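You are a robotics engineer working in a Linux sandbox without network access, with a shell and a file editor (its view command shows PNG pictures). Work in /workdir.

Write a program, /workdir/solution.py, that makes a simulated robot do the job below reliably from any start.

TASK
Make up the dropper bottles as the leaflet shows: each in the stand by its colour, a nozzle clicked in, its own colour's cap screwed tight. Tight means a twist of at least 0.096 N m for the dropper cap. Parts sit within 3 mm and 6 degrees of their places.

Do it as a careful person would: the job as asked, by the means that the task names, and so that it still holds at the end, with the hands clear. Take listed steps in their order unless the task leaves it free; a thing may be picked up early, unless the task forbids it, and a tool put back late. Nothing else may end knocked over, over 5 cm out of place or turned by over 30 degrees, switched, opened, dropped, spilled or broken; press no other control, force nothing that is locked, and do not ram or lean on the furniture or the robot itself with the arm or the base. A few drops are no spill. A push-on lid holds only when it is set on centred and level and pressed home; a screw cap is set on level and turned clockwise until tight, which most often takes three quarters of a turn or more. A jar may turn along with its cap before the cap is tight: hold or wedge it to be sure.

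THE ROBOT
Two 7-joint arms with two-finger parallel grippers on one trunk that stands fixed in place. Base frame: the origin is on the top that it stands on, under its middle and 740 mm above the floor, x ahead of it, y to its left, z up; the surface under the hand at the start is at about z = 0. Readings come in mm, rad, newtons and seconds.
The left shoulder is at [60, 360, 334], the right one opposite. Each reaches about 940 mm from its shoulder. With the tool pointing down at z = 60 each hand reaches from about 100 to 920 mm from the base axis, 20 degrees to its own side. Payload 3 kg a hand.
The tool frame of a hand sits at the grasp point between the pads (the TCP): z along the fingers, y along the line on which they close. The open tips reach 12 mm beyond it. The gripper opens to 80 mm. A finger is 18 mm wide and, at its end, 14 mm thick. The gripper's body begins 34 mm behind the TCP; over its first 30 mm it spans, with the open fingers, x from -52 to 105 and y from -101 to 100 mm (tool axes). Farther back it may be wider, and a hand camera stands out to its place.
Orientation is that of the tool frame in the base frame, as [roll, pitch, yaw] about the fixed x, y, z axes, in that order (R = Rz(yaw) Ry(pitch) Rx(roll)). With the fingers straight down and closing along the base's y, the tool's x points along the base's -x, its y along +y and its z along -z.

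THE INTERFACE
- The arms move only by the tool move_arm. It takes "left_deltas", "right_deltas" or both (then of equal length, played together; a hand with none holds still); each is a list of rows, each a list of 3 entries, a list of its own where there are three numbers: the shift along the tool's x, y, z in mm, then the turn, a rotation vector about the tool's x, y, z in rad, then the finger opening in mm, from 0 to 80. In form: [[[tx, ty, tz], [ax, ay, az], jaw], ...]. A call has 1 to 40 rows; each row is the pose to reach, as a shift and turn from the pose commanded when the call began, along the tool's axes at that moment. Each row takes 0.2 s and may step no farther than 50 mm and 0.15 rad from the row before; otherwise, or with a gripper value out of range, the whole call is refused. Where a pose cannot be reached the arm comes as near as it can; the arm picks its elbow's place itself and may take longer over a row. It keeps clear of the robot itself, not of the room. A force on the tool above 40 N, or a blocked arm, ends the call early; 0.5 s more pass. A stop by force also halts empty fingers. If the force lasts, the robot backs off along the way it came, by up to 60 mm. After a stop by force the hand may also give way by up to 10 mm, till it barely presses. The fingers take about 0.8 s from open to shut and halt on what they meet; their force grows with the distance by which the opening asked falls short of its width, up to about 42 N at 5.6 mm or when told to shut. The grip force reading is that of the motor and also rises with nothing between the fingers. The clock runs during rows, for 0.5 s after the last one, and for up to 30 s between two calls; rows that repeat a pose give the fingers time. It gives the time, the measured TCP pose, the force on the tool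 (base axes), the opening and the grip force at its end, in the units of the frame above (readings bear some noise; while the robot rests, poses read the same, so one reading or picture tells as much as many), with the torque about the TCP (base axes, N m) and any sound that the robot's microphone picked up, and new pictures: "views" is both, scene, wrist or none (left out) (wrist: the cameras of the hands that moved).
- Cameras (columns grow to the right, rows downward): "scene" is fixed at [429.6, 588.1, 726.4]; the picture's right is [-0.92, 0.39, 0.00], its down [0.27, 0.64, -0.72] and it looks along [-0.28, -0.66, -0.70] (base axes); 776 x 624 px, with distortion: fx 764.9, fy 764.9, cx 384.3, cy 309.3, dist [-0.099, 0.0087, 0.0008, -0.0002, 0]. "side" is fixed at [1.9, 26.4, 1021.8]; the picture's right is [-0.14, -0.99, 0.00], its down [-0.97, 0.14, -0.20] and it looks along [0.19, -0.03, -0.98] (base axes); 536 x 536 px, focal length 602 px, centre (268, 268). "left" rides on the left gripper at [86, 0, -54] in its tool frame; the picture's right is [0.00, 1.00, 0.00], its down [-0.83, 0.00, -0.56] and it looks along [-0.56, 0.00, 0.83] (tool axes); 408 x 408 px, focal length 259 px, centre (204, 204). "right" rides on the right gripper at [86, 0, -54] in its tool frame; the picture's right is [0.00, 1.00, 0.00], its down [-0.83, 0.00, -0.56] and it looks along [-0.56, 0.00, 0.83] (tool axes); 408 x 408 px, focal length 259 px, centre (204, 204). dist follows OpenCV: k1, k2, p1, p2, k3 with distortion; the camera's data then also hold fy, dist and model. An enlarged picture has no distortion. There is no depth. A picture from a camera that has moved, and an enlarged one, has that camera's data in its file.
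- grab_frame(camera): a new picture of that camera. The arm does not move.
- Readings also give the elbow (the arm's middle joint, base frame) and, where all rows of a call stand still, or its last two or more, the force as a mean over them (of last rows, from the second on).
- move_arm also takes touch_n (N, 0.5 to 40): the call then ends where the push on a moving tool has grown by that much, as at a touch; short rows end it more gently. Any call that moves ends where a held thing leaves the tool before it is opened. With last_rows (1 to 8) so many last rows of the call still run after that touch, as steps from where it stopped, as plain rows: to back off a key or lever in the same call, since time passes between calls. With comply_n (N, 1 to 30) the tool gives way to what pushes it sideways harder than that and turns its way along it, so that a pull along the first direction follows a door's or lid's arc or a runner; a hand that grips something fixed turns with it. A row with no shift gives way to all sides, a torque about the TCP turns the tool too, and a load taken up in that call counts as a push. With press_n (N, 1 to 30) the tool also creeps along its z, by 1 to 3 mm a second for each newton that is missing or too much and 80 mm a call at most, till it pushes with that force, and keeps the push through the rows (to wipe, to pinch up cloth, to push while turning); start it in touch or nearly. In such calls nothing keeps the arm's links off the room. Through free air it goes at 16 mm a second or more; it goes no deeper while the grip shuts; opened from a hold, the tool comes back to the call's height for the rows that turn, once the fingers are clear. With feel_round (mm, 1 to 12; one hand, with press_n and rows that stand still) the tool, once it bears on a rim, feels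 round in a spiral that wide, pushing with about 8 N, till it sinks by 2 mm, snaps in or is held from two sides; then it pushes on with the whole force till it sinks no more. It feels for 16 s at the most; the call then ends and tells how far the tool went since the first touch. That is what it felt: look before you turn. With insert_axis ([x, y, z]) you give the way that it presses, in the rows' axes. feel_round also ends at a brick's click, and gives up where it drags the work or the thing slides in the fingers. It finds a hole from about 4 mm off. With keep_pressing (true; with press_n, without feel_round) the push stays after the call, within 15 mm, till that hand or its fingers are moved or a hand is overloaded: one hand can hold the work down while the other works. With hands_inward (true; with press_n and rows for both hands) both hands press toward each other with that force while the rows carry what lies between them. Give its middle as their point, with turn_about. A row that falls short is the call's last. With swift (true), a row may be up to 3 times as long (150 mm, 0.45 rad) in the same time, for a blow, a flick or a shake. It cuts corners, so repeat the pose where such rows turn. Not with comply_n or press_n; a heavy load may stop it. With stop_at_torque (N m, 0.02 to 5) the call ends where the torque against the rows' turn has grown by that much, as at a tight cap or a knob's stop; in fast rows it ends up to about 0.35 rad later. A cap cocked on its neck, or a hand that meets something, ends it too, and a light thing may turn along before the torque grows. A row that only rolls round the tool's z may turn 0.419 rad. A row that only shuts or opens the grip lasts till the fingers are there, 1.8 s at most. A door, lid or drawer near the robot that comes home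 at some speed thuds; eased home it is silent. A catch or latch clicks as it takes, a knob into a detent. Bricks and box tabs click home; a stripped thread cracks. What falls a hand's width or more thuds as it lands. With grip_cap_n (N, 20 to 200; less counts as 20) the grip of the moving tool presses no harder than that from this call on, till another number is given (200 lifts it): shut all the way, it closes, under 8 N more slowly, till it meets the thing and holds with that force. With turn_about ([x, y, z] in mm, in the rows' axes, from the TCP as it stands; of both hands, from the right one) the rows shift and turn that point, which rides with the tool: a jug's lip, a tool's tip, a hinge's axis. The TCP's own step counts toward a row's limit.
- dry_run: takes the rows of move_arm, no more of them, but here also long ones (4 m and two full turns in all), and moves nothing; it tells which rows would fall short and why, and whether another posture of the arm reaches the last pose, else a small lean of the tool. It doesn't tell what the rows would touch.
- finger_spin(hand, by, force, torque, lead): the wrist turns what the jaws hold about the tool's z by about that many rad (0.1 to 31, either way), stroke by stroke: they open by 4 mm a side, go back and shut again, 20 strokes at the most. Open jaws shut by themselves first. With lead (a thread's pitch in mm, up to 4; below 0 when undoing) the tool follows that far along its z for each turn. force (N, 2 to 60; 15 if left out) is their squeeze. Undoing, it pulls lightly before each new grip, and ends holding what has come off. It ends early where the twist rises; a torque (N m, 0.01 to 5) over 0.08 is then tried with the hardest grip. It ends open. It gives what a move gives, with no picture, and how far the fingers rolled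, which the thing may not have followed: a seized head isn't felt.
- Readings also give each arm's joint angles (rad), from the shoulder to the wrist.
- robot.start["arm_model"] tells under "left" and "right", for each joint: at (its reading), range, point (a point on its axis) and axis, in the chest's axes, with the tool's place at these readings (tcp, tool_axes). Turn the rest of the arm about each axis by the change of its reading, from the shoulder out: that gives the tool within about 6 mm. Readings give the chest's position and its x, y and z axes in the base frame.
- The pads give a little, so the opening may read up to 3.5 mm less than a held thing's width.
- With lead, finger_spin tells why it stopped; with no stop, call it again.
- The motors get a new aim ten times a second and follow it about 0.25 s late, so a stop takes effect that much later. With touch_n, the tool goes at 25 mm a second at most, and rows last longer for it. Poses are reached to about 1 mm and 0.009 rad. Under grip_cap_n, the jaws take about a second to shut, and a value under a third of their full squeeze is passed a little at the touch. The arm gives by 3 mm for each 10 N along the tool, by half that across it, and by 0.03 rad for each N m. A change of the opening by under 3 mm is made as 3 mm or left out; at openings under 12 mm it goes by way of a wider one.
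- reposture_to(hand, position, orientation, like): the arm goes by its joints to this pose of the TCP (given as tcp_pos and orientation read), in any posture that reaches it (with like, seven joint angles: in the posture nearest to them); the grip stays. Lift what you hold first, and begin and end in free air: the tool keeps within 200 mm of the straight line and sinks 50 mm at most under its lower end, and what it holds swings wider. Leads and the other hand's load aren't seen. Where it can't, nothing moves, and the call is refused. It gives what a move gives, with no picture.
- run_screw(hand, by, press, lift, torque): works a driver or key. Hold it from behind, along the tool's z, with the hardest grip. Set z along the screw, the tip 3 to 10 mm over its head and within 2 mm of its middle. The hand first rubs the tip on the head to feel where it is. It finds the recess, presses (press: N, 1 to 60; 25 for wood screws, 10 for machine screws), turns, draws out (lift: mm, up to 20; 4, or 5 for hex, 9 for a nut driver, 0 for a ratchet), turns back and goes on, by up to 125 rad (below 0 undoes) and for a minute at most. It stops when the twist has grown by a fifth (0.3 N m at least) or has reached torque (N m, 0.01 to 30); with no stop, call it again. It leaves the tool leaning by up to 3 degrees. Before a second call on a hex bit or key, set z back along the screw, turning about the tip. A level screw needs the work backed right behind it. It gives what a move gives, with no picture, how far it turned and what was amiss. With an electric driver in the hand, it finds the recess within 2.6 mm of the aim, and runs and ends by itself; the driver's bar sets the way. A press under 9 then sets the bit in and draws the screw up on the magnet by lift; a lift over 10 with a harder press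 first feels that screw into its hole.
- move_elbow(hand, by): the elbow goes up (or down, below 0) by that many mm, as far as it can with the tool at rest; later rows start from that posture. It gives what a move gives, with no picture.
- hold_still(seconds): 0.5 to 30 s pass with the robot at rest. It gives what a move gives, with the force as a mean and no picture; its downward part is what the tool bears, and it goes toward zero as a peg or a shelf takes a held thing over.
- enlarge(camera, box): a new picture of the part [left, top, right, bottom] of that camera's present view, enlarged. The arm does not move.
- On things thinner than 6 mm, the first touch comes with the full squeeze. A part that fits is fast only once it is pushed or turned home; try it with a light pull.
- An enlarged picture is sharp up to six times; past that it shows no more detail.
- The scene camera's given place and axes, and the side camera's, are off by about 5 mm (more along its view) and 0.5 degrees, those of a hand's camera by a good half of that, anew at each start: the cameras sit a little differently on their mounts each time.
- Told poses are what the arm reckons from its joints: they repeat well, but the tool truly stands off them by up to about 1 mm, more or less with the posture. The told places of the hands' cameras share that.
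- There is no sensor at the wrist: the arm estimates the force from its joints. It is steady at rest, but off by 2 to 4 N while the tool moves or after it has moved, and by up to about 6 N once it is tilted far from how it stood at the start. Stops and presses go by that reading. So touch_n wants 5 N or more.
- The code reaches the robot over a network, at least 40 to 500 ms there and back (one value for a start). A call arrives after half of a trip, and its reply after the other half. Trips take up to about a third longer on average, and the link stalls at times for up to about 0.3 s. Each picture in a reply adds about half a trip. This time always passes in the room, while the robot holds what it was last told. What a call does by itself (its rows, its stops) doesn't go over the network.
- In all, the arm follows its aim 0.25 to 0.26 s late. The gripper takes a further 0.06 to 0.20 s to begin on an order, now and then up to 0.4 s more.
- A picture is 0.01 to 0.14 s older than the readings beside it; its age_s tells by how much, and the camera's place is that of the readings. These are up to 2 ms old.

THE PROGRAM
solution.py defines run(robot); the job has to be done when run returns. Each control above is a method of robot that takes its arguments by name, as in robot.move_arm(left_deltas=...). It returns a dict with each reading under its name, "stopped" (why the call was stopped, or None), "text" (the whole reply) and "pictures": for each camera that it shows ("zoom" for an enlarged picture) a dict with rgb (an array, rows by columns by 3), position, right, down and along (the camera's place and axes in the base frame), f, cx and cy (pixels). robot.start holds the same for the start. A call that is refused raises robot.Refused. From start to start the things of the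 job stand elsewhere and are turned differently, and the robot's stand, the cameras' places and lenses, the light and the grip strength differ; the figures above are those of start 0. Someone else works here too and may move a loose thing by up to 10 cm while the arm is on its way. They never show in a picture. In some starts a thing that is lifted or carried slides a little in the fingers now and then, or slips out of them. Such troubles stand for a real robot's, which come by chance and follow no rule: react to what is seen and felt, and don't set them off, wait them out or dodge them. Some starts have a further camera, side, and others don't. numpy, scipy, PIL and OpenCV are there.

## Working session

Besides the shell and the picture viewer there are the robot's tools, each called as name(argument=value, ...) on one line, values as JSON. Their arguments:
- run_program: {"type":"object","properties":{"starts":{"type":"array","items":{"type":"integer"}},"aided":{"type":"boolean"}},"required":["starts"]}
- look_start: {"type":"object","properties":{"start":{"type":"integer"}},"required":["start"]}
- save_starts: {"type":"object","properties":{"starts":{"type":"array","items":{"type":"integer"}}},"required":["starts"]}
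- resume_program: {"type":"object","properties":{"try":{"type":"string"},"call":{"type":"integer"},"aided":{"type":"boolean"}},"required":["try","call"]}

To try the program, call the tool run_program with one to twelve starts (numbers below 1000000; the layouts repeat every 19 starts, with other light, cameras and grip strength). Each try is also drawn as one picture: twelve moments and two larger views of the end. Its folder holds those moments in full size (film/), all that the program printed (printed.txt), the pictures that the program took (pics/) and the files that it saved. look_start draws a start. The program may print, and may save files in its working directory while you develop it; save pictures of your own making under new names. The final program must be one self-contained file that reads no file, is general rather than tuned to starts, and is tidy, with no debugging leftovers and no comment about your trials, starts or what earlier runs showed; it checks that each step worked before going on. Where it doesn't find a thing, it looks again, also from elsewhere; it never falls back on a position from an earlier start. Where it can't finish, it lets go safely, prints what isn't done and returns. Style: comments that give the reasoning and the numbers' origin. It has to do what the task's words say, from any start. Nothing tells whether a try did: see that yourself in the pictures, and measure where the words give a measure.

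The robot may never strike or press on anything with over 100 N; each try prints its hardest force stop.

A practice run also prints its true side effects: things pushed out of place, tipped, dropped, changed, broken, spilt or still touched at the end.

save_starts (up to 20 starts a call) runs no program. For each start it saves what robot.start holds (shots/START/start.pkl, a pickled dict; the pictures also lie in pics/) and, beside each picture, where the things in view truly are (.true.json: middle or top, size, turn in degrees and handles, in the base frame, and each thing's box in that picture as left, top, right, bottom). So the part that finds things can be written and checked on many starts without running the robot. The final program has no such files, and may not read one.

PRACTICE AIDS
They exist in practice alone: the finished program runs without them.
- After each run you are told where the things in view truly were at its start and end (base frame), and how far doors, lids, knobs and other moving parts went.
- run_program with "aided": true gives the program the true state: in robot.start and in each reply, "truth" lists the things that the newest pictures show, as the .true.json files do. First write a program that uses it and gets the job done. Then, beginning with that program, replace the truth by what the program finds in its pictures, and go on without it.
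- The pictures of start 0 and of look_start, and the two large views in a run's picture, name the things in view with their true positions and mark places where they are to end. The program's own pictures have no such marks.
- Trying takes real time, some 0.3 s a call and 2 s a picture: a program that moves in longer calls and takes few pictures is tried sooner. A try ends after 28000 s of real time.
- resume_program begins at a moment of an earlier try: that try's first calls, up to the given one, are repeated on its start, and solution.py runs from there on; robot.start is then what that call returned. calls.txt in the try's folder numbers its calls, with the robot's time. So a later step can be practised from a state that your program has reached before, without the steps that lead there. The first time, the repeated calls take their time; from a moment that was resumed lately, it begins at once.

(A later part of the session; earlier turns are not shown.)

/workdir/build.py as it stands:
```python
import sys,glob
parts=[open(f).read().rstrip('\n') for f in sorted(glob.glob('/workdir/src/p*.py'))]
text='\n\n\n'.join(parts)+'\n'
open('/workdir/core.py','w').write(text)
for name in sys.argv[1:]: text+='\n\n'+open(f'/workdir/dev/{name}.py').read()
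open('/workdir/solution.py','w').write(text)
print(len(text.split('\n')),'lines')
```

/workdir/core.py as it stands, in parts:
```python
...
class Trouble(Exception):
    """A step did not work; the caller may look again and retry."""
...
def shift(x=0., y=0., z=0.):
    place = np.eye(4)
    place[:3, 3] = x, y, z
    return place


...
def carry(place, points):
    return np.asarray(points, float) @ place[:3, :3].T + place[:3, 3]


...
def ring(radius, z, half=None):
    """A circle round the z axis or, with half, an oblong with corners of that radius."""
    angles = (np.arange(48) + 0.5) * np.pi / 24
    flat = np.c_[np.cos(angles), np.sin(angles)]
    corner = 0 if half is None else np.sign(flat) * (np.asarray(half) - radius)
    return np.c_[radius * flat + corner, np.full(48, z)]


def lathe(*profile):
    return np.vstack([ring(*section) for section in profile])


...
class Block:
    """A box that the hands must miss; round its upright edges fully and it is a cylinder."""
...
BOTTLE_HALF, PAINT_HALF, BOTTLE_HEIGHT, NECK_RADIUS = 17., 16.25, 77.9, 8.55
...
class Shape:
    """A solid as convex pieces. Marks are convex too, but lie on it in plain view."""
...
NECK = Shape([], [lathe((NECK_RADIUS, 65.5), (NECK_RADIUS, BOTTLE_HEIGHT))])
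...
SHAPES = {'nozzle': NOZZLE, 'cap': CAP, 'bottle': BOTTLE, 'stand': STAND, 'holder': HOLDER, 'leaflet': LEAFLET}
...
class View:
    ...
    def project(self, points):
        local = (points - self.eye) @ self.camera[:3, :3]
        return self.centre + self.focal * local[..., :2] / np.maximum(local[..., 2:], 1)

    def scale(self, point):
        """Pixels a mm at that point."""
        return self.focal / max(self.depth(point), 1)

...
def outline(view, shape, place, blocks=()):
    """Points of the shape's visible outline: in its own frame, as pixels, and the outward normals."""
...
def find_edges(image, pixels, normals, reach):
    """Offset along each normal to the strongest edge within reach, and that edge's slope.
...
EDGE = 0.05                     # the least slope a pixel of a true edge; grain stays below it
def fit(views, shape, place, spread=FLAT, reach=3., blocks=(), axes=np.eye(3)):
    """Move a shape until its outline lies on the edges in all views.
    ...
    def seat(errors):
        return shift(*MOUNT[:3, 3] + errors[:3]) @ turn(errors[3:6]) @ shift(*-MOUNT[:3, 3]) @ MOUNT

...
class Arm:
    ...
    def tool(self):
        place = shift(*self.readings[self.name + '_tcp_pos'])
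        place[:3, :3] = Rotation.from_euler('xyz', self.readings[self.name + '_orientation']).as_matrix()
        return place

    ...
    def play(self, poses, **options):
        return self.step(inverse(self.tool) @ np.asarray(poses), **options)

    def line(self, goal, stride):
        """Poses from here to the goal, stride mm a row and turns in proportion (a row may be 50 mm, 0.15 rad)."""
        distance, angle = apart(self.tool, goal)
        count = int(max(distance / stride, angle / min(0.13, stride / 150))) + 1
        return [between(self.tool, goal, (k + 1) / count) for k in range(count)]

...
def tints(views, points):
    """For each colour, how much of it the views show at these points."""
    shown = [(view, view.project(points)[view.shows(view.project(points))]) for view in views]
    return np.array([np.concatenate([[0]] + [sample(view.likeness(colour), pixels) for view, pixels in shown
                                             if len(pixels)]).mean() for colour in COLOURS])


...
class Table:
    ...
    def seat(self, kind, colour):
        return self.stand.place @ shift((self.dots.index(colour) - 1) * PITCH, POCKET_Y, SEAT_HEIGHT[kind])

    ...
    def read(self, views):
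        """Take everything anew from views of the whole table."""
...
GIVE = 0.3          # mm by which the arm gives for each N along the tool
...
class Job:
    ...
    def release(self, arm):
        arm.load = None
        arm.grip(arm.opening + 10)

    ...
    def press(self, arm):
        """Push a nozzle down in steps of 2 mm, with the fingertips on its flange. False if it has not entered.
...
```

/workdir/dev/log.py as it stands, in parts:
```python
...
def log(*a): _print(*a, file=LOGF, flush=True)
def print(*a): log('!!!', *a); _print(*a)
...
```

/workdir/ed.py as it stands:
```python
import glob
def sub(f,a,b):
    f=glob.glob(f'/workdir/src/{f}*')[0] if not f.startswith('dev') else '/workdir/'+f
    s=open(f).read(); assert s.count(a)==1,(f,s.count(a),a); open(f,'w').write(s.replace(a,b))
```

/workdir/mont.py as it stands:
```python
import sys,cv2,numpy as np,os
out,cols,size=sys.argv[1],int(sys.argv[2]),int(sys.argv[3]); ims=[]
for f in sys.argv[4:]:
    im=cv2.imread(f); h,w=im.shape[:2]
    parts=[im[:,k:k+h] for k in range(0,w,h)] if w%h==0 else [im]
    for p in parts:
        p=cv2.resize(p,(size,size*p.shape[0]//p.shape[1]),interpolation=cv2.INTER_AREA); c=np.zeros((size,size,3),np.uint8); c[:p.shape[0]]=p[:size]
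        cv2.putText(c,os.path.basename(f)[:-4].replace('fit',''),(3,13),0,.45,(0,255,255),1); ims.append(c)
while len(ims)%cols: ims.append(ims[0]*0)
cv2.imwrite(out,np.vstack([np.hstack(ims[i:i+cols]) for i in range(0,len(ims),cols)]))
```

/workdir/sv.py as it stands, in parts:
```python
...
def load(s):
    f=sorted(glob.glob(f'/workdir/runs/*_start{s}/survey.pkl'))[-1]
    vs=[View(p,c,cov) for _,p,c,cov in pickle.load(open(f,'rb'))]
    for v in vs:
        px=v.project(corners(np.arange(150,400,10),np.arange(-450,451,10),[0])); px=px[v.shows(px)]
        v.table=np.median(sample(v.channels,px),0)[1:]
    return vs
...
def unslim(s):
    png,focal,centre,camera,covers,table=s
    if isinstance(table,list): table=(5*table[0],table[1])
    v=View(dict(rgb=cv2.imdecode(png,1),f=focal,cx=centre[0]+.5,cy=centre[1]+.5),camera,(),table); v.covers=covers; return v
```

```bash
cd /workdir && awk '/^TAKE t=559/,/does not go in/' runs/041_start55/log.txt | awk '/^PUT_IN/,0' | grep -v "move_arm 1  \|reposture" | cut -c1-170 | head -n 50; awk '/^TAKE t=559/,/does not go in/' runs/041_start55/log.txt | awk '/^PRESS/,/CHECK|measure|look/' | grep "move_arm 1  " | cut -c1-110 | head -n 22
```

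```text
PUT_IN t=633 real=483 right yellow
   look_at_seat neck #48 match=0.56 fits=1 d=[ 0.37 -1.62  0.  ] w=[ 0.  0. -0.] at=[248.86  71.46   3.9 ]
CHECK_HOLD t=637 real=486 right
   measure_held nozzle #49 match=0.99 fits=1 d=[ 0.52 -0.05  0.48] w=[-0.    0.01 -0.  ] at=[248.66  71.98 116.32]
      638.5 r move_arm 2 {'touch_n': 10.0} p=[249.4, 71.9, 110.9] F=[-0.5, -0.6, 1.9] Mz=0.02 w=11.0  
CHECK_HOLD t=646 real=494 right
   measure_held nozzle #50 match=0.99 fits=1 d=[ 0.28  0.03 -0.29] w=[-0.    0.02 -0.  ] at=[248.39  70.48  94.96]
PRESS t=647 real=495 right
   -> False
      665.2 r move_arm 2  p=[248.6, 70.5, 130.6] F=[-1.0, -0.2, -0.8] Mz=-0.17 w=11.0  
   look_at_seat neck #51 match=0.62 fits=1 d=[ 0.72 -1.1   0.  ] w=[ 0.  0. -0.] at=[249.21  71.97   3.9 ]
CHECK_HOLD t=666 real=516 right
   measure_held nozzle #52 match=0.94 fits=1 d=[ 0.48  0.01 -0.51] w=[-0.01  0.04  0.  ] at=[248.7   69.64 115.08]
      667.9 r move_arm 1 {'touch_n': 10.0} p=[248.7, 71.6, 110.4] F=[-1.4, -1.4, -0.8] Mz=0.19 w=11.0  
CHECK_HOLD t=675 real=525 right
   measure_held nozzle #53 match=0.97 fits=1 d=[ 0.5   0.1  -0.68] w=[-0.01  0.06  0.  ] at=[249.72  70.17  95.32]
PRESS t=676 real=527 right
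   -> False
      694.5 r move_arm 2  p=[248.9, 71.4, 129.3] F=[-1.9, -0.5, -1.0] Mz=-0.06 w=11.0  
   look_at_seat neck #54 match=0.66 fits=1 d=[ 0.49 -0.03  0.  ] w=[ 0.  0. -0.] at=[248.98  73.04   3.9 ]
CHECK_HOLD t=696 real=548 right
   measure_held nozzle #55 match=0.94 fits=1 d=[ 0.44  0.14 -0.52] w=[-0.01  0.04  0.  ] at=[249.17  70.68 114.45]
      697.1 r move_arm 1 {'touch_n': 10.0} p=[248.4, 72.7, 110.3] F=[-1.1, -1.3, -0.3] Mz=0.1 w=11.0  
CHECK_HOLD t=702 real=554 right
   measure_held nozzle #56 match=0.93 fits=1 d=[ 0.4   0.03 -0.5 ] w=[-0.01  0.06 -0.  ] at=[249.11  71.94  95.04]
PRESS t=702 real=555 right
   -> False
      720.3 r move_arm 2  p=[249.1, 72.4, 130.0] F=[0.3, 0.5, 0.8] Mz=-0.25 w=11.0  
!!! the nozzle does not go in; looking again
      647.7 r move_arm 1  p=[248.3, 70.9, 108.8] F=[-2.3, 0.0, -1.4] Mz=-0.16 w=11.0  
      649.5 r move_arm 1  p=[248.3, 71.0, 106.8] F=[-3.0, -1.8, -0.9] Mz=-0.05 w=11.0  
      651.4 r move_arm 1  p=[248.1, 71.0, 104.0] F=[-2.4, -0.3, 0.2] Mz=0.2 w=11.0  
      653.2 r move_arm 1  p=[248.2, 71.1, 103.2] F=[-3.1, -0.6, 3.2] Mz=0.08 w=11.0  
      655.1 r move_arm 1  p=[248.4, 71.4, 103.2] F=[-3.6, -2.2, 7.7] Mz=0.1 w=11.0  
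      656.9 r move_arm 1  p=[248.5, 71.9, 103.5] F=[-4.2, -3.7, 12.4] Mz=0.09 w=11.0  
      658.7 r move_arm 1  p=[248.6, 72.0, 103.4] F=[-4.3, -3.1, 16.1] Mz=0.08 w=11.0  
      660.5 r move_arm 1  p=[248.7, 72.4, 103.3] F=[-5.4, -4.9, 21.6] Mz=0.07 w=11.0  
      662.4 r move_arm 1  p=[248.9, 72.9, 103.3] F=[-6.3, -6.7, 26.7] Mz=0.09 w=11.0  
      664.3 r move_arm 1  p=[248.7, 72.4, 103.1] F=[-2.4, 0.1, 7.5] Mz=0.06 w=11.0  
      677.1 r move_arm 1  p=[249.3, 71.6, 109.1] F=[-0.4, -1.6, 0.6] Mz=0.12 w=11.0  
      678.9 r move_arm 1  p=[249.2, 71.4, 106.8] F=[-0.4, -0.3, 1.6] Mz=0.15 w=11.0  
      680.7 r move_arm 1  p=[249.3, 71.3, 104.0] F=[-2.2, -0.9, 0.9] Mz=0.19 w=11.0  
      682.5 r move_arm 1  p=[249.3, 71.4, 103.4] F=[-1.1, -1.3, 1.5] Mz=0.13 w=11.0  
      684.4 r move_arm 1  p=[249.4, 71.6, 103.3] F=[-1.9, -2.5, 5.7] Mz=0.1 w=11.0  
      686.3 r move_arm 1  p=[249.5, 71.8, 103.3] F=[-2.8, -4.1, 10.6] Mz=0.09 w=11.0  
      688.1 r move_arm 1  p=[249.5, 72.0, 103.3] F=[-3.0, -5.8, 15.2] Mz=0.07 w=11.0  
      689.9 r move_arm 1  p=[249.6, 72.5, 103.2] F=[-3.6, -7.4, 20.7] Mz=0.06 w=11.0  
      691.7 r move_arm 1  p=[249.8, 72.7, 103.2] F=[-4.1, -7.6, 25.1] Mz=0.07 w=11.0  
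      693.5 r move_arm 1  p=[249.5, 72.4, 103.2] F=[-1.2, -0.5, 7.7] Mz=-0.01 w=11.0  
      702.9 r move_arm 1  p=[248.8, 73.0, 109.0] F=[0.0, -2.2, 0.5] Mz=0.07 w=11.0  
      704.7 r move_arm 1  p=[249.0, 73.1, 106.7] F=[0.1, -3.2, -1.1] Mz=0.05 w=11.0  
```

```bash
cd /workdir && grep -E "look_at_seat neck" runs/041_start55/log.txt | cut -c1-130; python mont.py /tmp/m.png 4 330 runs/041_start55/fit04[89]*.jpg runs/041_start55/fit051*.jpg runs/041_start55/fit054*.jpg runs/041_start55/fit061*.jpg runs/041_start54/fit09[35]*.jpg runs/041_start55/fit076*.jpg; sed -n 113,210p src/p3_vision.py
```

```text
   look_at_seat neck #13 match=0.90 fits=2 d=[-1.29 -0.78  0.48] w=[0. 0. 0.] at=[308.86  89.48   4.38]
   look_at_seat neck #25 match=0.89 fits=2 d=[ 1.15 -0.04  0.33] w=[0. 0. 0.] at=[186.93  55.25   4.23]
   look_at_seat neck #31 match=0.80 fits=2 d=[-1.4  -0.86  1.4 ] w=[ 0.  0. -0.] at=[247.09  72.22   5.3 ]
   look_at_seat neck #38 match=0.68 fits=1 d=[-0.81 -0.77  0.  ] w=[ 0.  0. -0.] at=[309.33  89.5    3.9 ]
   look_at_seat neck #48 match=0.56 fits=1 d=[ 0.37 -1.62  0.  ] w=[ 0.  0. -0.] at=[248.86  71.46   3.9 ]
   look_at_seat neck #51 match=0.62 fits=1 d=[ 0.72 -1.1   0.  ] w=[ 0.  0. -0.] at=[249.21  71.97   3.9 ]
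   look_at_seat neck #54 match=0.66 fits=1 d=[ 0.49 -0.03  0.  ] w=[ 0.  0. -0.] at=[248.98  73.04   3.9 ]
   look_at_seat neck #61 match=0.48 fits=1 d=[-1.24  0.91  0.  ] w=[ 0.  0. -0.] at=[248.89  73.08   3.9 ]
   look_at_seat neck #71 match=0.90 fits=1 d=[-1.84  1.19  0.  ] w=[ 0.  0. -0.] at=[186.68  56.01   3.9 ]
def outline(view, shape, place, blocks=()):
    """Points of the shape's visible outline: in its own frame, as pixels, and the outward normals."""
    spacing = max(1.5, shape.radius * view.scale(carry(place, shape.middle)) / 25)
    pieces = shape.pieces + shape.marks
    hulls = [view.hull(carry(place, piece)) for piece in pieces]
    found = []
    for k, (order, hull) in enumerate(hulls):
        edges, lengths, normals = sides(hull)
        ends = np.cumsum(lengths)
        along = np.arange(spacing / 2, ends[-1], spacing)
        side = np.searchsorted(ends, along)
        share = (1 - (ends[side] - along) / lengths[side])[:, None]
        points = pieces[k][order[side]] * (1 - share) + pieces[k][np.roll(order, -1)[side]] * share
        pixels = hull[side] + edges[side] * share
        seen = view.shows(pixels)
        for m, (_, other) in enumerate(hulls):
            if m != k and k < len(shape.pieces):
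                seen &= outside(other, pixels) > 0.5
        found.append(np.c_[points, pixels, normals[side]][seen])
    found = np.vstack(found)
    if len(found):
        found = found[~view.hidden(carry(place, found[:, :3]), blocks)]
    return found[:, :3], found[:, 3:5], found[:, 5:]


def find_edges(image, pixels, normals, reach):
    """Offset along each normal to the strongest edge within reach, and that edge's slope.

    In a picture of one channel only edges from dark to bright count.
    """
    steps = np.arange(-reach - 1, reach + 1.01, 0.5)
    profile = sample(image, pixels[:, None] + normals[:, None] * steps[:, None])
    slope = profile[:, 2:] - profile[:, :-2]
    if slope.ndim == 3:
        slope = np.linalg.norm(slope, axis=2)
    steps = steps[1:-1]
    best = np.argmax((slope * (1 - 0.4 * (steps / reach) ** 2))[:, 1:-1], 1) + 1
    before, peak, after = (slope[np.arange(len(best)), best + k] for k in (-1, 0, 1))
    vertex = np.clip(0.5 * (before - after) / np.minimum(before - 2 * peak + after, -1e-9), -1, 1)
    return steps[best] + 0.5 * vertex, peak


FLAT = (30, 30, 0, 0, 0, 1)     # spreads for a thing that rests on a level: x, y and its turn about z
FREE = (30, 30, 30, 1, 1, 1)
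EDGE = 0.05                     # the least slope a pixel of a true edge; grain stays below it


def fit(views, shape, place, spread=FLAT, reach=3., blocks=(), axes=np.eye(3)):
    """Move a shape until its outline lies on the edges in all views.

    spread tells how far it may be off in shift and turn along axes; reach is the first search range in mm.
    What the blocks hide is left out. Gives the pose and the share of the outline that has an edge under it.
    """
    basis = np.kron(np.eye(2), axes) * np.array(spread, float)
    moved = np.zeros(6)
    for share in (1, 0.6, 0.35, 0.2, 0.12):
        matches = []
        for view in views:
            points, pixels, normals = outline(view, shape, place, blocks)
            if len(points):
                scale = view.scale(carry(place, shape.middle))
                span = max(reach * share * scale, 2)
                offsets, slopes = find_edges(view.channels, pixels, normals, span)
                matches.append((view, points, pixels + offsets[:, None] * normals, normals,
                                np.minimum(slopes / (2 * EDGE), 1), scale, span))
        for _ in range(3):
            pivot = carry(place, shape.middle)
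            normal, pull = np.eye(6), -moved
            for view, points, edges, normals, trust, scale, span in matches:
                points = carry(place, points)
                pixels = view.project(points)
                misses = ((edges - pixels) * normals).sum(1)
                slant = ((pixels - view.centre) * normals).sum(1) / view.focal
                pushes = np.c_[normals, -slant] @ view.camera[:3, :3].T * (view.focal / view.depth(points))[:, None]
                rows = np.c_[pushes, np.cross(points - pivot, pushes)] @ basis
                # Cauchy weights drop stray edges. Neighbours err alike, so a point counts as good to 0.4 mm only.
                weights = trust / (1 + (misses / (0.3 * span)) ** 2) / (1 + (0.4 * scale) ** 2)
                normal = normal + rows.T @ (rows * weights[:, None])
                pull = pull + rows.T @ (weights * misses)
            step = np.linalg.solve(normal, pull)
            moved = moved + step
            step = basis @ step
            place = shift(*pivot + step[:3]) @ turn(step[3:]) @ shift(*-pivot) @ place
    return place, support(views, shape, place, blocks)


def support(views, shape, place, blocks=()):
    """The share of the outline that has an edge within a third of a mm (a pixel at least)."""
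    hits = [np.zeros(0)]
    for view in views:
        _, pixels, normals = outline(view, shape, place, blocks)
        if len(pixels):
            near = max(view.scale(carry(place, shape.middle)) / 3, 1)
            offsets, slopes = find_edges(view.channels, pixels, normals, 2.5 * near)
            hits.append((np.abs(offsets) < near) & (slopes > EDGE))
    hits = np.concatenate(hits)
    return hits.sum() / max(len(hits), 30)
```

View /tmp/m.png

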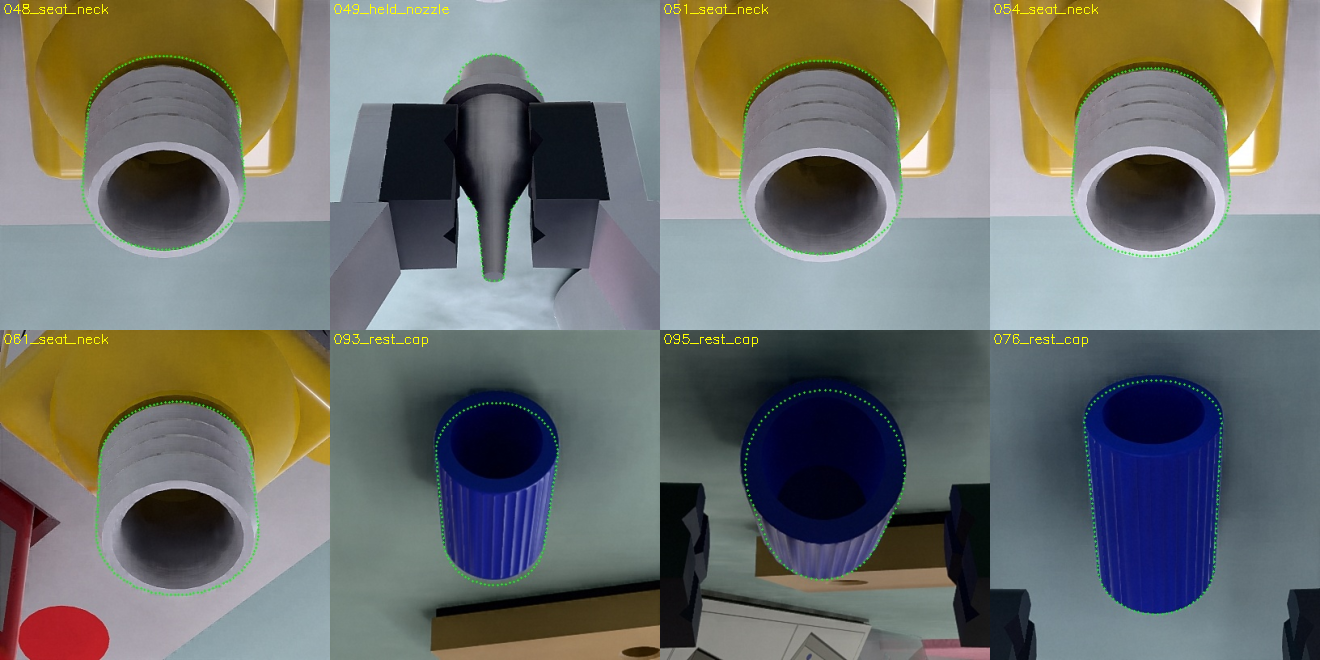

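```bash
cd /workdir && cat > t_neck.py <<'EOF'
from sv import *
def items():
    for f in sorted(glob.glob('runs/0[34][0189]_start*/fit*_seat_neck.jpg')):
        name,kind,vs,start,spread,reach,bl,axes,place,match=pickle.load(open(f[:-14]+'.pkl','rb'))
        yield f,unslim(vs[0]),start,spread,[Block(*b) for b in bl],place,match
if __name__=='__main__':
    data=[d for d in items() if tints([d[1]],carry(d[2],ring(13,60))).max()>.2]
    print(len(data))
    for r in (6.6,6.75,6.85,7.0):
        M=Shape([],[ring(r,BOTTLE_HEIGHT)]); N=Shape([],[ring(r,BOTTLE_HEIGHT)]+NECK.marks); out=[]
        for f,v,start,spread,bl,place,match in data:
            p,m1=fit([v],M,start,spread,3,bl); p2,m2=fit([v],N,p,spread,1,bl); p3,m3=fit([v],N,start,spread,3,bl)
            out.append((match,m1,m2,m3,np.linalg.norm((p-place)[:2,3]),np.linalg.norm((p2-p)[:2,3]),np.linalg.norm((p3-p2)[:2,3]),spread[2]))
        out=np.array(out); fixed=out[out[:,-1]==0]
        print(r,len(fixed)); print(np.percentile(fixed[:,:-1],[0,10,50,90,100],axis=0).T)
EOF
python t_neck.py
```

```text
102
6.6 50
[[0.43 0.56 0.81 0.91 0.93]
 [0.45 0.6  0.73 0.9  0.92]
 [0.31 0.44 0.55 0.6  0.63]
 [0.36 0.43 0.55 0.6  0.7 ]
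 [0.7  0.82 1.   1.89 2.18]
 [0.07 0.41 0.75 0.9  0.96]
 [0.01 0.05 0.16 0.36 2.  ]]
6.75 50
[[0.43 0.56 0.81 0.91 0.93]
 [0.42 0.64 0.92 0.96 0.99]
 [0.32 0.43 0.52 0.56 0.6 ]
 [0.3  0.4  0.51 0.58 0.61]
 [0.73 0.81 0.9  1.74 2.05]
 [0.04 0.23 0.68 0.8  1.06]
 [0.01 0.03 0.18 0.68 1.95]]
6.85 50
[[0.43 0.56 0.81 0.91 0.93]
 [0.41 0.52 0.88 0.94 0.95]
 [0.31 0.38 0.5  0.59 0.62]
 [0.35 0.44 0.55 0.61 0.63]
 [0.7  0.78 0.87 1.82 1.97]
 [0.03 0.05 0.7  0.8  1.24]
 [0.02 0.03 0.14 0.73 1.85]]
7.0 50
[[0.43 0.56 0.81 0.91 0.93]
 [0.47 0.54 0.8  0.86 0.89]
 [0.3  0.34 0.53 0.63 0.68]
 [0.3  0.46 0.62 0.66 0.67]
 [0.7  0.79 0.99 1.73 1.84]
 [0.11 0.28 0.73 0.94 1.43]
 [0.01 0.03 0.11 0.87 1.8 ]]
```

```bash
cd /workdir && cat > /tmp/n2.py <<'EOF'
from t_neck import *
data=[d for d in items() if tints([d[1]],carry(d[2],ring(13,60))).max()>.2 and d[3][2]==0]
M=Shape([],[ring(6.75,BOTTLE_HEIGHT)]); ims=[]
for f,v,start,spread,bl,place,match in data[::9][:6]:
    p,m1=fit([v],M,start,spread,3,bl)
    d=(p-place)[:3,3]; print(f[5:16],round(match,2),round(m1,2),d@v.camera[:3,:3], v.eye-carry(p,(0,0,78)))
    im=cv2.resize(v.rgb[...,::-1],None,fx=2,fy=2,interpolation=cv2.INTER_CUBIC)
    for pts,c in ((ring(6.75,77.9),(0,255,0)),(ring(8.55,77.9),(0,255,0)),(ring(8.55,65.5),(255,0,0))):
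        for q in v.project(carry(p,pts)): cv2.circle(im,tuple(np.round(q*2+.5).astype(int)),2,c,-1)
    h=im.shape[0]; ims.append(cv2.resize(im[h//8:h*7//8,h//8:h*7//8],(440,440),interpolation=cv2.INTER_AREA))
cv2.imwrite('/tmp/m.png',np.vstack([np.hstack(ims[:3]),np.hstack(ims[3:6])]))
EOF
PYTHONPATH=.:$PYTHONPATH python /tmp/n2.py
```

```text
038_start23 0.85 0.95 [0.07 0.79 0.53] [ 15.71 -86.86 110.11]
038_start27 0.68 0.91 [-0.13  0.74  0.5 ] [ 76.05 -39.61 103.13]
039_start23 0.75 0.95 [0.04 0.78 0.53] [ 38.01 -80.22 109.77]
039_start37 0.89 0.56 [-0.07  0.63  0.43] [27.64 74.   94.58]
041_start49 0.79 0.96 [0.03 0.72 0.49] [ 21.62 -83.89 102.31]
041_start55 0.56 0.97 [0.   1.61 1.09] [ 22.99 -84.51 101.44]
```

View /tmp/m.png

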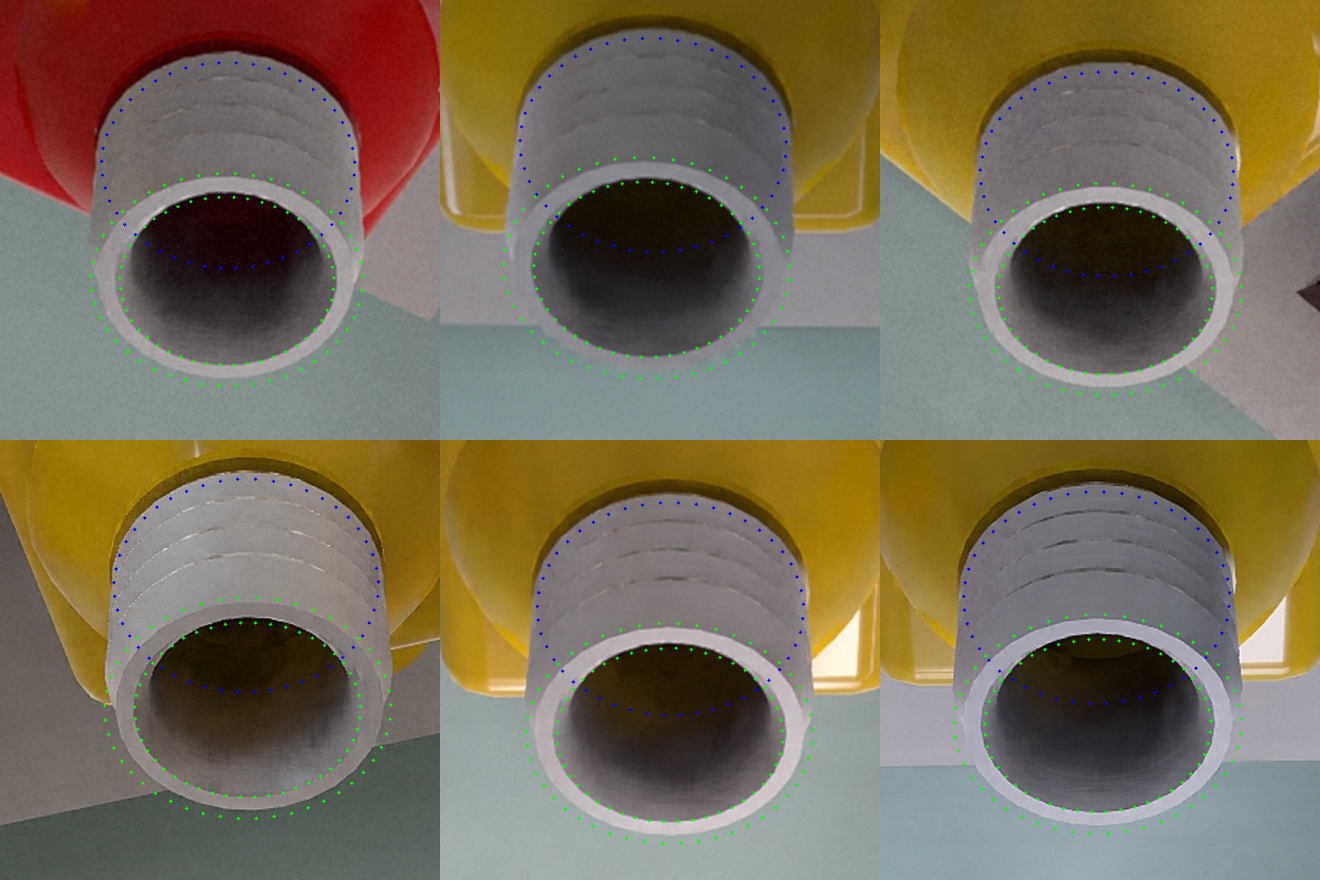

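```bash
cd /workdir && cat > /tmp/n3.py <<'EOF'
from t_neck import *
data=[d for d in items() if tints([d[1]],carry(d[2],ring(13,60))).max()>.2 and d[3][2]==0]
H=BOTTLE_HEIGHT
starts=[fit([v],Shape([],[ring(6.75,H)]),start,spread,3,bl)[0] for f,v,start,spread,bl,place,match in data]
def offs(v,shape,p,bl):
    pts,px,n=outline(v,shape,p,bl); s=v.scale(carry(p,shape.middle)); o,sl=find_edges(v.channels,px,n,.6*s); return pts,o/s,sl,n
def trial(ri,ro,z0,z1,rt=8.55,show=False):
    N=Shape([lathe((rt,z0),(rt,z1))],[ring(ri,H),ring(ro,H)]); ms=[]; R=[]
    for (f,v,start,spread,bl,place,match),p in zip(data,starts):
        p2,m=fit([v],N,p,spread,.6,bl); ms.append(m); pts,o,sl,n=offs(v,N,p2,bl); r=np.hypot(*pts[:,:2].T); g=sl>EDGE
        R.append([np.median(o[g&k]) if (g&k).any() else np.nan for k in (r<7.3,(r>7.3)&(pts[:,2]>H-.01),(pts[:,2]<z0+.01)&(n[:,1]<-.7),(pts[:,2]<H-.01)&(abs(n[:,0])>.9))])
    print(ri,ro,z0,z1,rt,np.percentile(ms,[0,10,50,90]),np.nanmedian(R,0))
trial(6.9,8.0,64.5,76); trial(6.9,8.0,64.,76); trial(7.,8.0,64.5,75); trial(7.,8.0,64.5,76,8.65)
EOF
PYTHONPATH=.:$PYTHONPATH python /tmp/n3.py
```

```text
6.9 8.0 64.5 76 8.55 [0.37 0.61 0.75 0.83] [0.01 0.05 0.03 0.29]
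6.9 8.0 64.0 76 8.55 [0.4  0.61 0.75 0.83] [-0.02  0.05 -0.18  0.28]
7.0 8.0 64.5 75 8.55 [0.37 0.6  0.73 0.81] [-0.05  0.04 -0.01  0.29]
7.0 8.0 64.5 76 8.65 [0.39 0.62 0.76 0.85] [-0.06  0.05 -0.06  0.19]
```

```bash
cd /workdir && cat > /tmp/n4.py <<'EOF'
exec(open('/tmp/n3.py').read().split('trial(6.9')[0])
trial(6.9,8.0,64.9,76,8.8)
N=Shape([lathe((8.8,64.9),(8.8,76))],[ring(6.9,H),ring(8.0,H)]); M=Shape([],[ring(6.9,H)]); rng=np.random.default_rng(0)
ref=[fit([d[1]],N,p,d[3],.6,d[4])[0] for d,p in zip(data,starts)]
print('old bias',np.percentile([((d[5]-r)[:3,3]@d[1].camera[:3,1])/np.hypot(*d[1].camera[:2,1]) for d,r in zip(data,ref)],[0,10,50,90,100]))
for name,f in (('one',lambda v,s,sp,bl:fit([v],N,s,sp,3,bl)),('two',lambda v,s,sp,bl:fit([v],N,fit([v],M,s,sp,3,bl)[0],sp,.8,bl))):
    E=[]
    for d,r in zip(data,ref):
        for k in range(4):
            p,m=f(d[1],shift(*rng.normal(0,1.3,2))@r,d[3],d[4]); E.append(np.linalg.norm((p-r)[:2,3]))
    print(name,np.percentile(E,[50,90,95,99,100]))
# the empty pockets and height test
allv=[d for d in items()]
out=[]
for f,v,start,spread,bl,place,match in allv:
    if spread[2]:
        best=max((fit([v],N,fit([v],M,shift(z=z)@start,spread,3,bl)[0],spread,.8,bl)[::-1] for z in range(0,spread[2]+1,4)),key=first)
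        out.append((best[0],best[1][2,3]-3.9,place[2,3]-3.9,tints([v],carry(start,ring(13,60))).max()))
out=np.array(out); print(np.percentile(out[out[:,3]>.2],[0,10,50,90,100],axis=0).T, out[out[:,3]<.2][:,0])
EOF
PYTHONPATH=.:$PYTHONPATH python /tmp/n4.py
```

```text
6.9 8.0 64.9 76 8.8 [0.35 0.66 0.78 0.87] [0.01 0.05 0.02 0.06]
old bias [-1.83 -1.56 -0.71 -0.66 -0.62]
one [0.01 0.04 1.2  1.36 3.23]
two [0.   0.   0.09 1.2  1.63]
[[ 0.41  0.58  0.73  0.82  0.87]
 [ 0.13  0.5   0.83  3.59  8.25]
 [-2.29 -0.1   0.71  1.39  3.7 ]
 [ 0.48  0.61  0.67  0.8   0.96]] [0.28 0.27 0.32 0.27 0.3 ]
```

```bash
cd /workdir && cat > /tmp/e6.py <<'EOF'
from ed import sub
sub('p2', '''NECK = Shape([], [lathe((NECK_RADIUS, 65.5), (NECK_RADIUS, BOTTLE_HEIGHT))])
''', '''NECK = Shape([lathe((8.8, 64.9), (8.8, 76))], [ring(6.9, BOTTLE_HEIGHT), ring(8, BOTTLE_HEIGHT)])     # thread and rim
''')
sub('p2', '''                lathe((15.8, 56.6), (NECK_RADIUS, 65.5))], NECK.marks)
''', '''                lathe((15.8, 56.6), (NECK_RADIUS, 65.5))], [lathe((NECK_RADIUS, 65.5), (NECK_RADIUS, BOTTLE_HEIGHT))])
''')
sub('p7', '''        starts = [(shift(z=z) @ seat, 0) for z in range(0, over + 1, 4)]
''', '''        # Rims and steps give edges that lie close behind each other in the picture, so several starts are tried.
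        starts = [(shift(*ahead * view.camera[:2, 1], z) @ seat, 0) for z in range(0, over + 1, 4) for ahead in (0, -2, 2)]
''')
sub('p7', '''            best = max(best, (match - tilt, place), key=first)
''', '''            best = max(best, (match - tilt - abs(place[2, 3] - seat[2, 3]) / 200, place), key=first)
''')
sub('p7', '''        return best[1] if best[0] > (0.3 if kind == 'bottle' else 0.42) and not empty else None
''', '''        return best[1] if best[0] > 0.38 and not empty else None
''')
sub('p7', '''        # One view tells the height to 1.7 mm; a nozzle that has not clicked in stands over 3 mm high.
        if place is None or place[2, 3] - seat[2, 3] > 2.6:
''', '''        # One view tells the height to 2 mm or so; a nozzle that has not clicked in stands over 3 mm high.
        if place is None or place[2, 3] - seat[2, 3] > (6 if kind == 'bottle' else 2.6):
''')
sub('p7', '''        stopped = arm.play(arm.line(shift(z=-depth) @ goal, 4), touch_n=8)['stopped']
''', '''        stride = max(2.5, (arm.tool[2, 3] - goal[2, 3]) / 30)       # slowly, since a stop comes a quarter second late
        stopped = arm.play(arm.line(shift(z=-depth) @ goal, stride), touch_n=8)['stopped']
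''')
EOF
PYTHONPATH=.:$PYTHONPATH python /tmp/e6.py; python build.py log; cat > /tmp/n5.py <<'EOF'
from t_neck import *
def las(view,shape,seat,aside,over,blocks):
    best=0,None
    for start in [shift(*ahead * view.camera[:2, 1], z) @ seat for z in range(0, over + 1, 4) for ahead in (0, -2, 2)]:
        place,match=fit([view],shape,start,(aside,aside,over,0,0,0),3,blocks); best=max(best,(match-abs(place[2,3]-seat[2,3])/200,place),key=first)
    return best
M=Shape([],[ring(6.9,77.9)]); A=[];B=[];E=[]
for f,v,start,spread,bl,place,match in items():
    m,p=las(v,NECK,start,spread[0],spread[2],bl)
    if tints([v],carry(start,ring(13,60))).max()<.2: E.append(m)
    elif spread[2]: B.append((m,p[2,3]-3.9))
    else: A.append((m,np.linalg.norm((fit([v],M,p,spread,3,bl)[0]-p)[:2,3])))
    if m<.5 : print(f,round(m,2),spread)
for X in (A,B): print(np.percentile(X,[0,5,50,95,100],axis=0).T)
print(E)
for kind in ('nozzle','cap'):
  C=[]
  for f in sorted(glob.glob(f'runs/0[34][19]_start*/fit*_seat_{kind}.jpg')):
    name,kind,vs,start,spread,reach,bl,axes,place,match=pickle.load(open(f[:-len(kind)-10]+'.pkl','rb'))
    m,p=las(unslim(vs[0]),SHAPES[kind],start,spread[0],spread[2],[Block(*b) for b in bl]); C.append((match,m,np.linalg.norm((p-place)[:3,3]),p[2,3]-start[2,3]))
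  print(kind); print(np.percentile(C,[0,5,50,95,100],axis=0).T)
EOF
PYTHONPATH=.:$PYTHONPATH python /tmp/n5.py
```

```text
2215 lines
runs/039_start22/fit010_seat_neck.jpg 0.29 (2, 2, 16, 0, 0, 0)
runs/039_start22/fit011_seat_neck.jpg 0.24 (1.5, 1.5, 4, 0, 0, 0)
runs/039_start22/fit012_seat_neck.jpg 0.26 (2, 2, 16, 0, 0, 0)
runs/039_start22/fit013_seat_neck.jpg 0.22 (1.5, 1.5, 4, 0, 0, 0)
runs/039_start22/fit014_seat_neck.jpg 0.24 (2, 2, 16, 0, 0, 0)
[[0.57 0.66 0.78 0.88 0.9 ]
 [0.04 0.06 0.14 1.09 1.27]]
[[0.53 0.58 0.74 0.86 0.86]
 [0.04 0.17 0.64 3.8  4.18]]
[np.float64(0.29110867104273963), np.float64(0.23898900856004004), np.float64(0.26208288777958305), np.float64(0.22328386198492328), np.float64(0.24325289976495773)]
nozzle
[[ 0.6   0.61  0.75  0.85  0.89]
 [ 0.6   0.62  0.75  0.85  0.88]
 [ 0.    0.    0.    2.    2.21]
 [-0.99 -0.75  0.    1.99  2.61]]
cap
[[ 0.69  0.79  0.87  0.94  0.97]
 [ 0.77  0.78  0.87  0.94  0.96]
 [ 0.    0.    0.    0.86  1.01]
 [-1.03 -0.81  0.23  1.09  1.34]]
```

```bash
cd /workdir && cat > /tmp/e7.py <<'EOF'
from ed import sub
sub('p7', '''        # One view tells the height to 2 mm or so; a nozzle that has not clicked in stands over 3 mm high.
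        if place is None or place[2, 3] - seat[2, 3] > (6 if kind == 'bottle' else 2.6):
''', '''        # The hand has felt it go home. The look, which tells height to 4 mm only, is for whether it has stayed there.
        if place is None or place[2, 3] - seat[2, 3] > 5.5:
''')
sub('p7', '''        arm.play([shift(z=GIVE * max(push, 0)) @ arm.tool])
        return home or height <= 5
''', '''        arm.play([shift(z=GIVE * max(push, 0)) @ arm.tool])
        if not home and height <= 5:
            self.release(arm)
            raise Trouble('the nozzle does not click in')
        return home
''')
sub('p7', '''                self.press(arm)
                self.release(arm)
''', '''                entered = self.press(arm)
                self.release(arm)
                if not entered:
                    raise Trouble(f'the nozzle on the {colour} bottle does not go in')
''')
EOF
PYTHONPATH=.:$PYTHONPATH python /tmp/e7.py; python build.py log; python - <<'EOF'
import glob,re
out=[]
for f in sorted(glob.glob('/workdir/runs/0[34][19]_*/log.txt')):
    for m in re.finditer(r'PRESS.*?-> (\w+)',open(f).read(),re.S):
        L=re.findall(r'p=\[[^\]]*, ([-\d.]+)\] F=\[[^\]]*, ([-\d.]+)\].*',m[0]); lines=[l for l in m[0].split('\n') if 'p=[' in l]
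        k=[i for i,l in enumerate(lines) if 'snap' in l]
        if m[1]=='True': out.append((round(float(L[k[0]-1][1])-float(L[0][1])) if k else None, round(float(L[k[0]-1][0])-95.8,1) if k else None, round(float(L[-2][0])-95.8,1), round(float(L[-2][1]))))
print(out)
EOF
```

```text
2220 lines
[(19, 4.0, 0.6, 24), (21, 4.6, 1.1, 24), (21, 3.4, 1.5, 20), (22, 3.1, 1.1, 22), (15, 4.5, 1.1, 20), (20, 4.2, 0.7, 22), (16, 4.5, 1.1, 24), (16, 6.3, 3.2, 23), (20, 3.4, 0.2, 22), (24, 2.7, 1.1, 21), (21, 4.2, 1.1, 21), (20, 4.6, 1.2, 19), (17, 4.0, 0.2, 20), (20, 2.6, 0.9, 21), (23, 3.3, 0.5, 22), (20, 4.0, 0.8, 23), (18, 2.2, 0.6, 25), (16, 4.4, 0.5, 22), (24, 2.9, 1.9, 28), (20, 4.5, 1.1, 23), (20, 2.7, 1.3, 23), (17, 2.6, 0.9, 27), (13, 4.3, 0.6, 24), (21, 3.4, 1.0, 24), (18, 2.0, 0.4, 22), (14, 4.1, 0.3, 24), (22, 2.8, 0.3, 20), (16, 3.1, 1.3, 23), (12, 4.4, 0.8, 24), (23, 3.9, 1.0, 23), (20, 2.8, 1.1, 20), (18, 3.8, 0.5, 21), (23, 3.3, 1.0, 22)]
```

```bash
cd /workdir && cat > /tmp/e8.py <<'EOF'
from ed import sub
sub('p7', '''        if not home and height <= 5:
            self.release(arm)
            raise Trouble('the nozzle does not click in')
        return home
''', '''        if not home and 2.5 < height <= 5:      # the arm tells height to 2 mm
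            self.release(arm)
            raise Trouble('the nozzle does not click in')
        return home or height <= 5
''')
EOF
PYTHONPATH=.:$PYTHONPATH python /tmp/e8.py; python build.py log; timeout 250 python -u t_mock.py q 24
```

```text
2220 lines
== 24 ok 31 
   nozzle[426. -48.] r:move/17/1.8 >>>>>PUT[ 420. -320.] 
```

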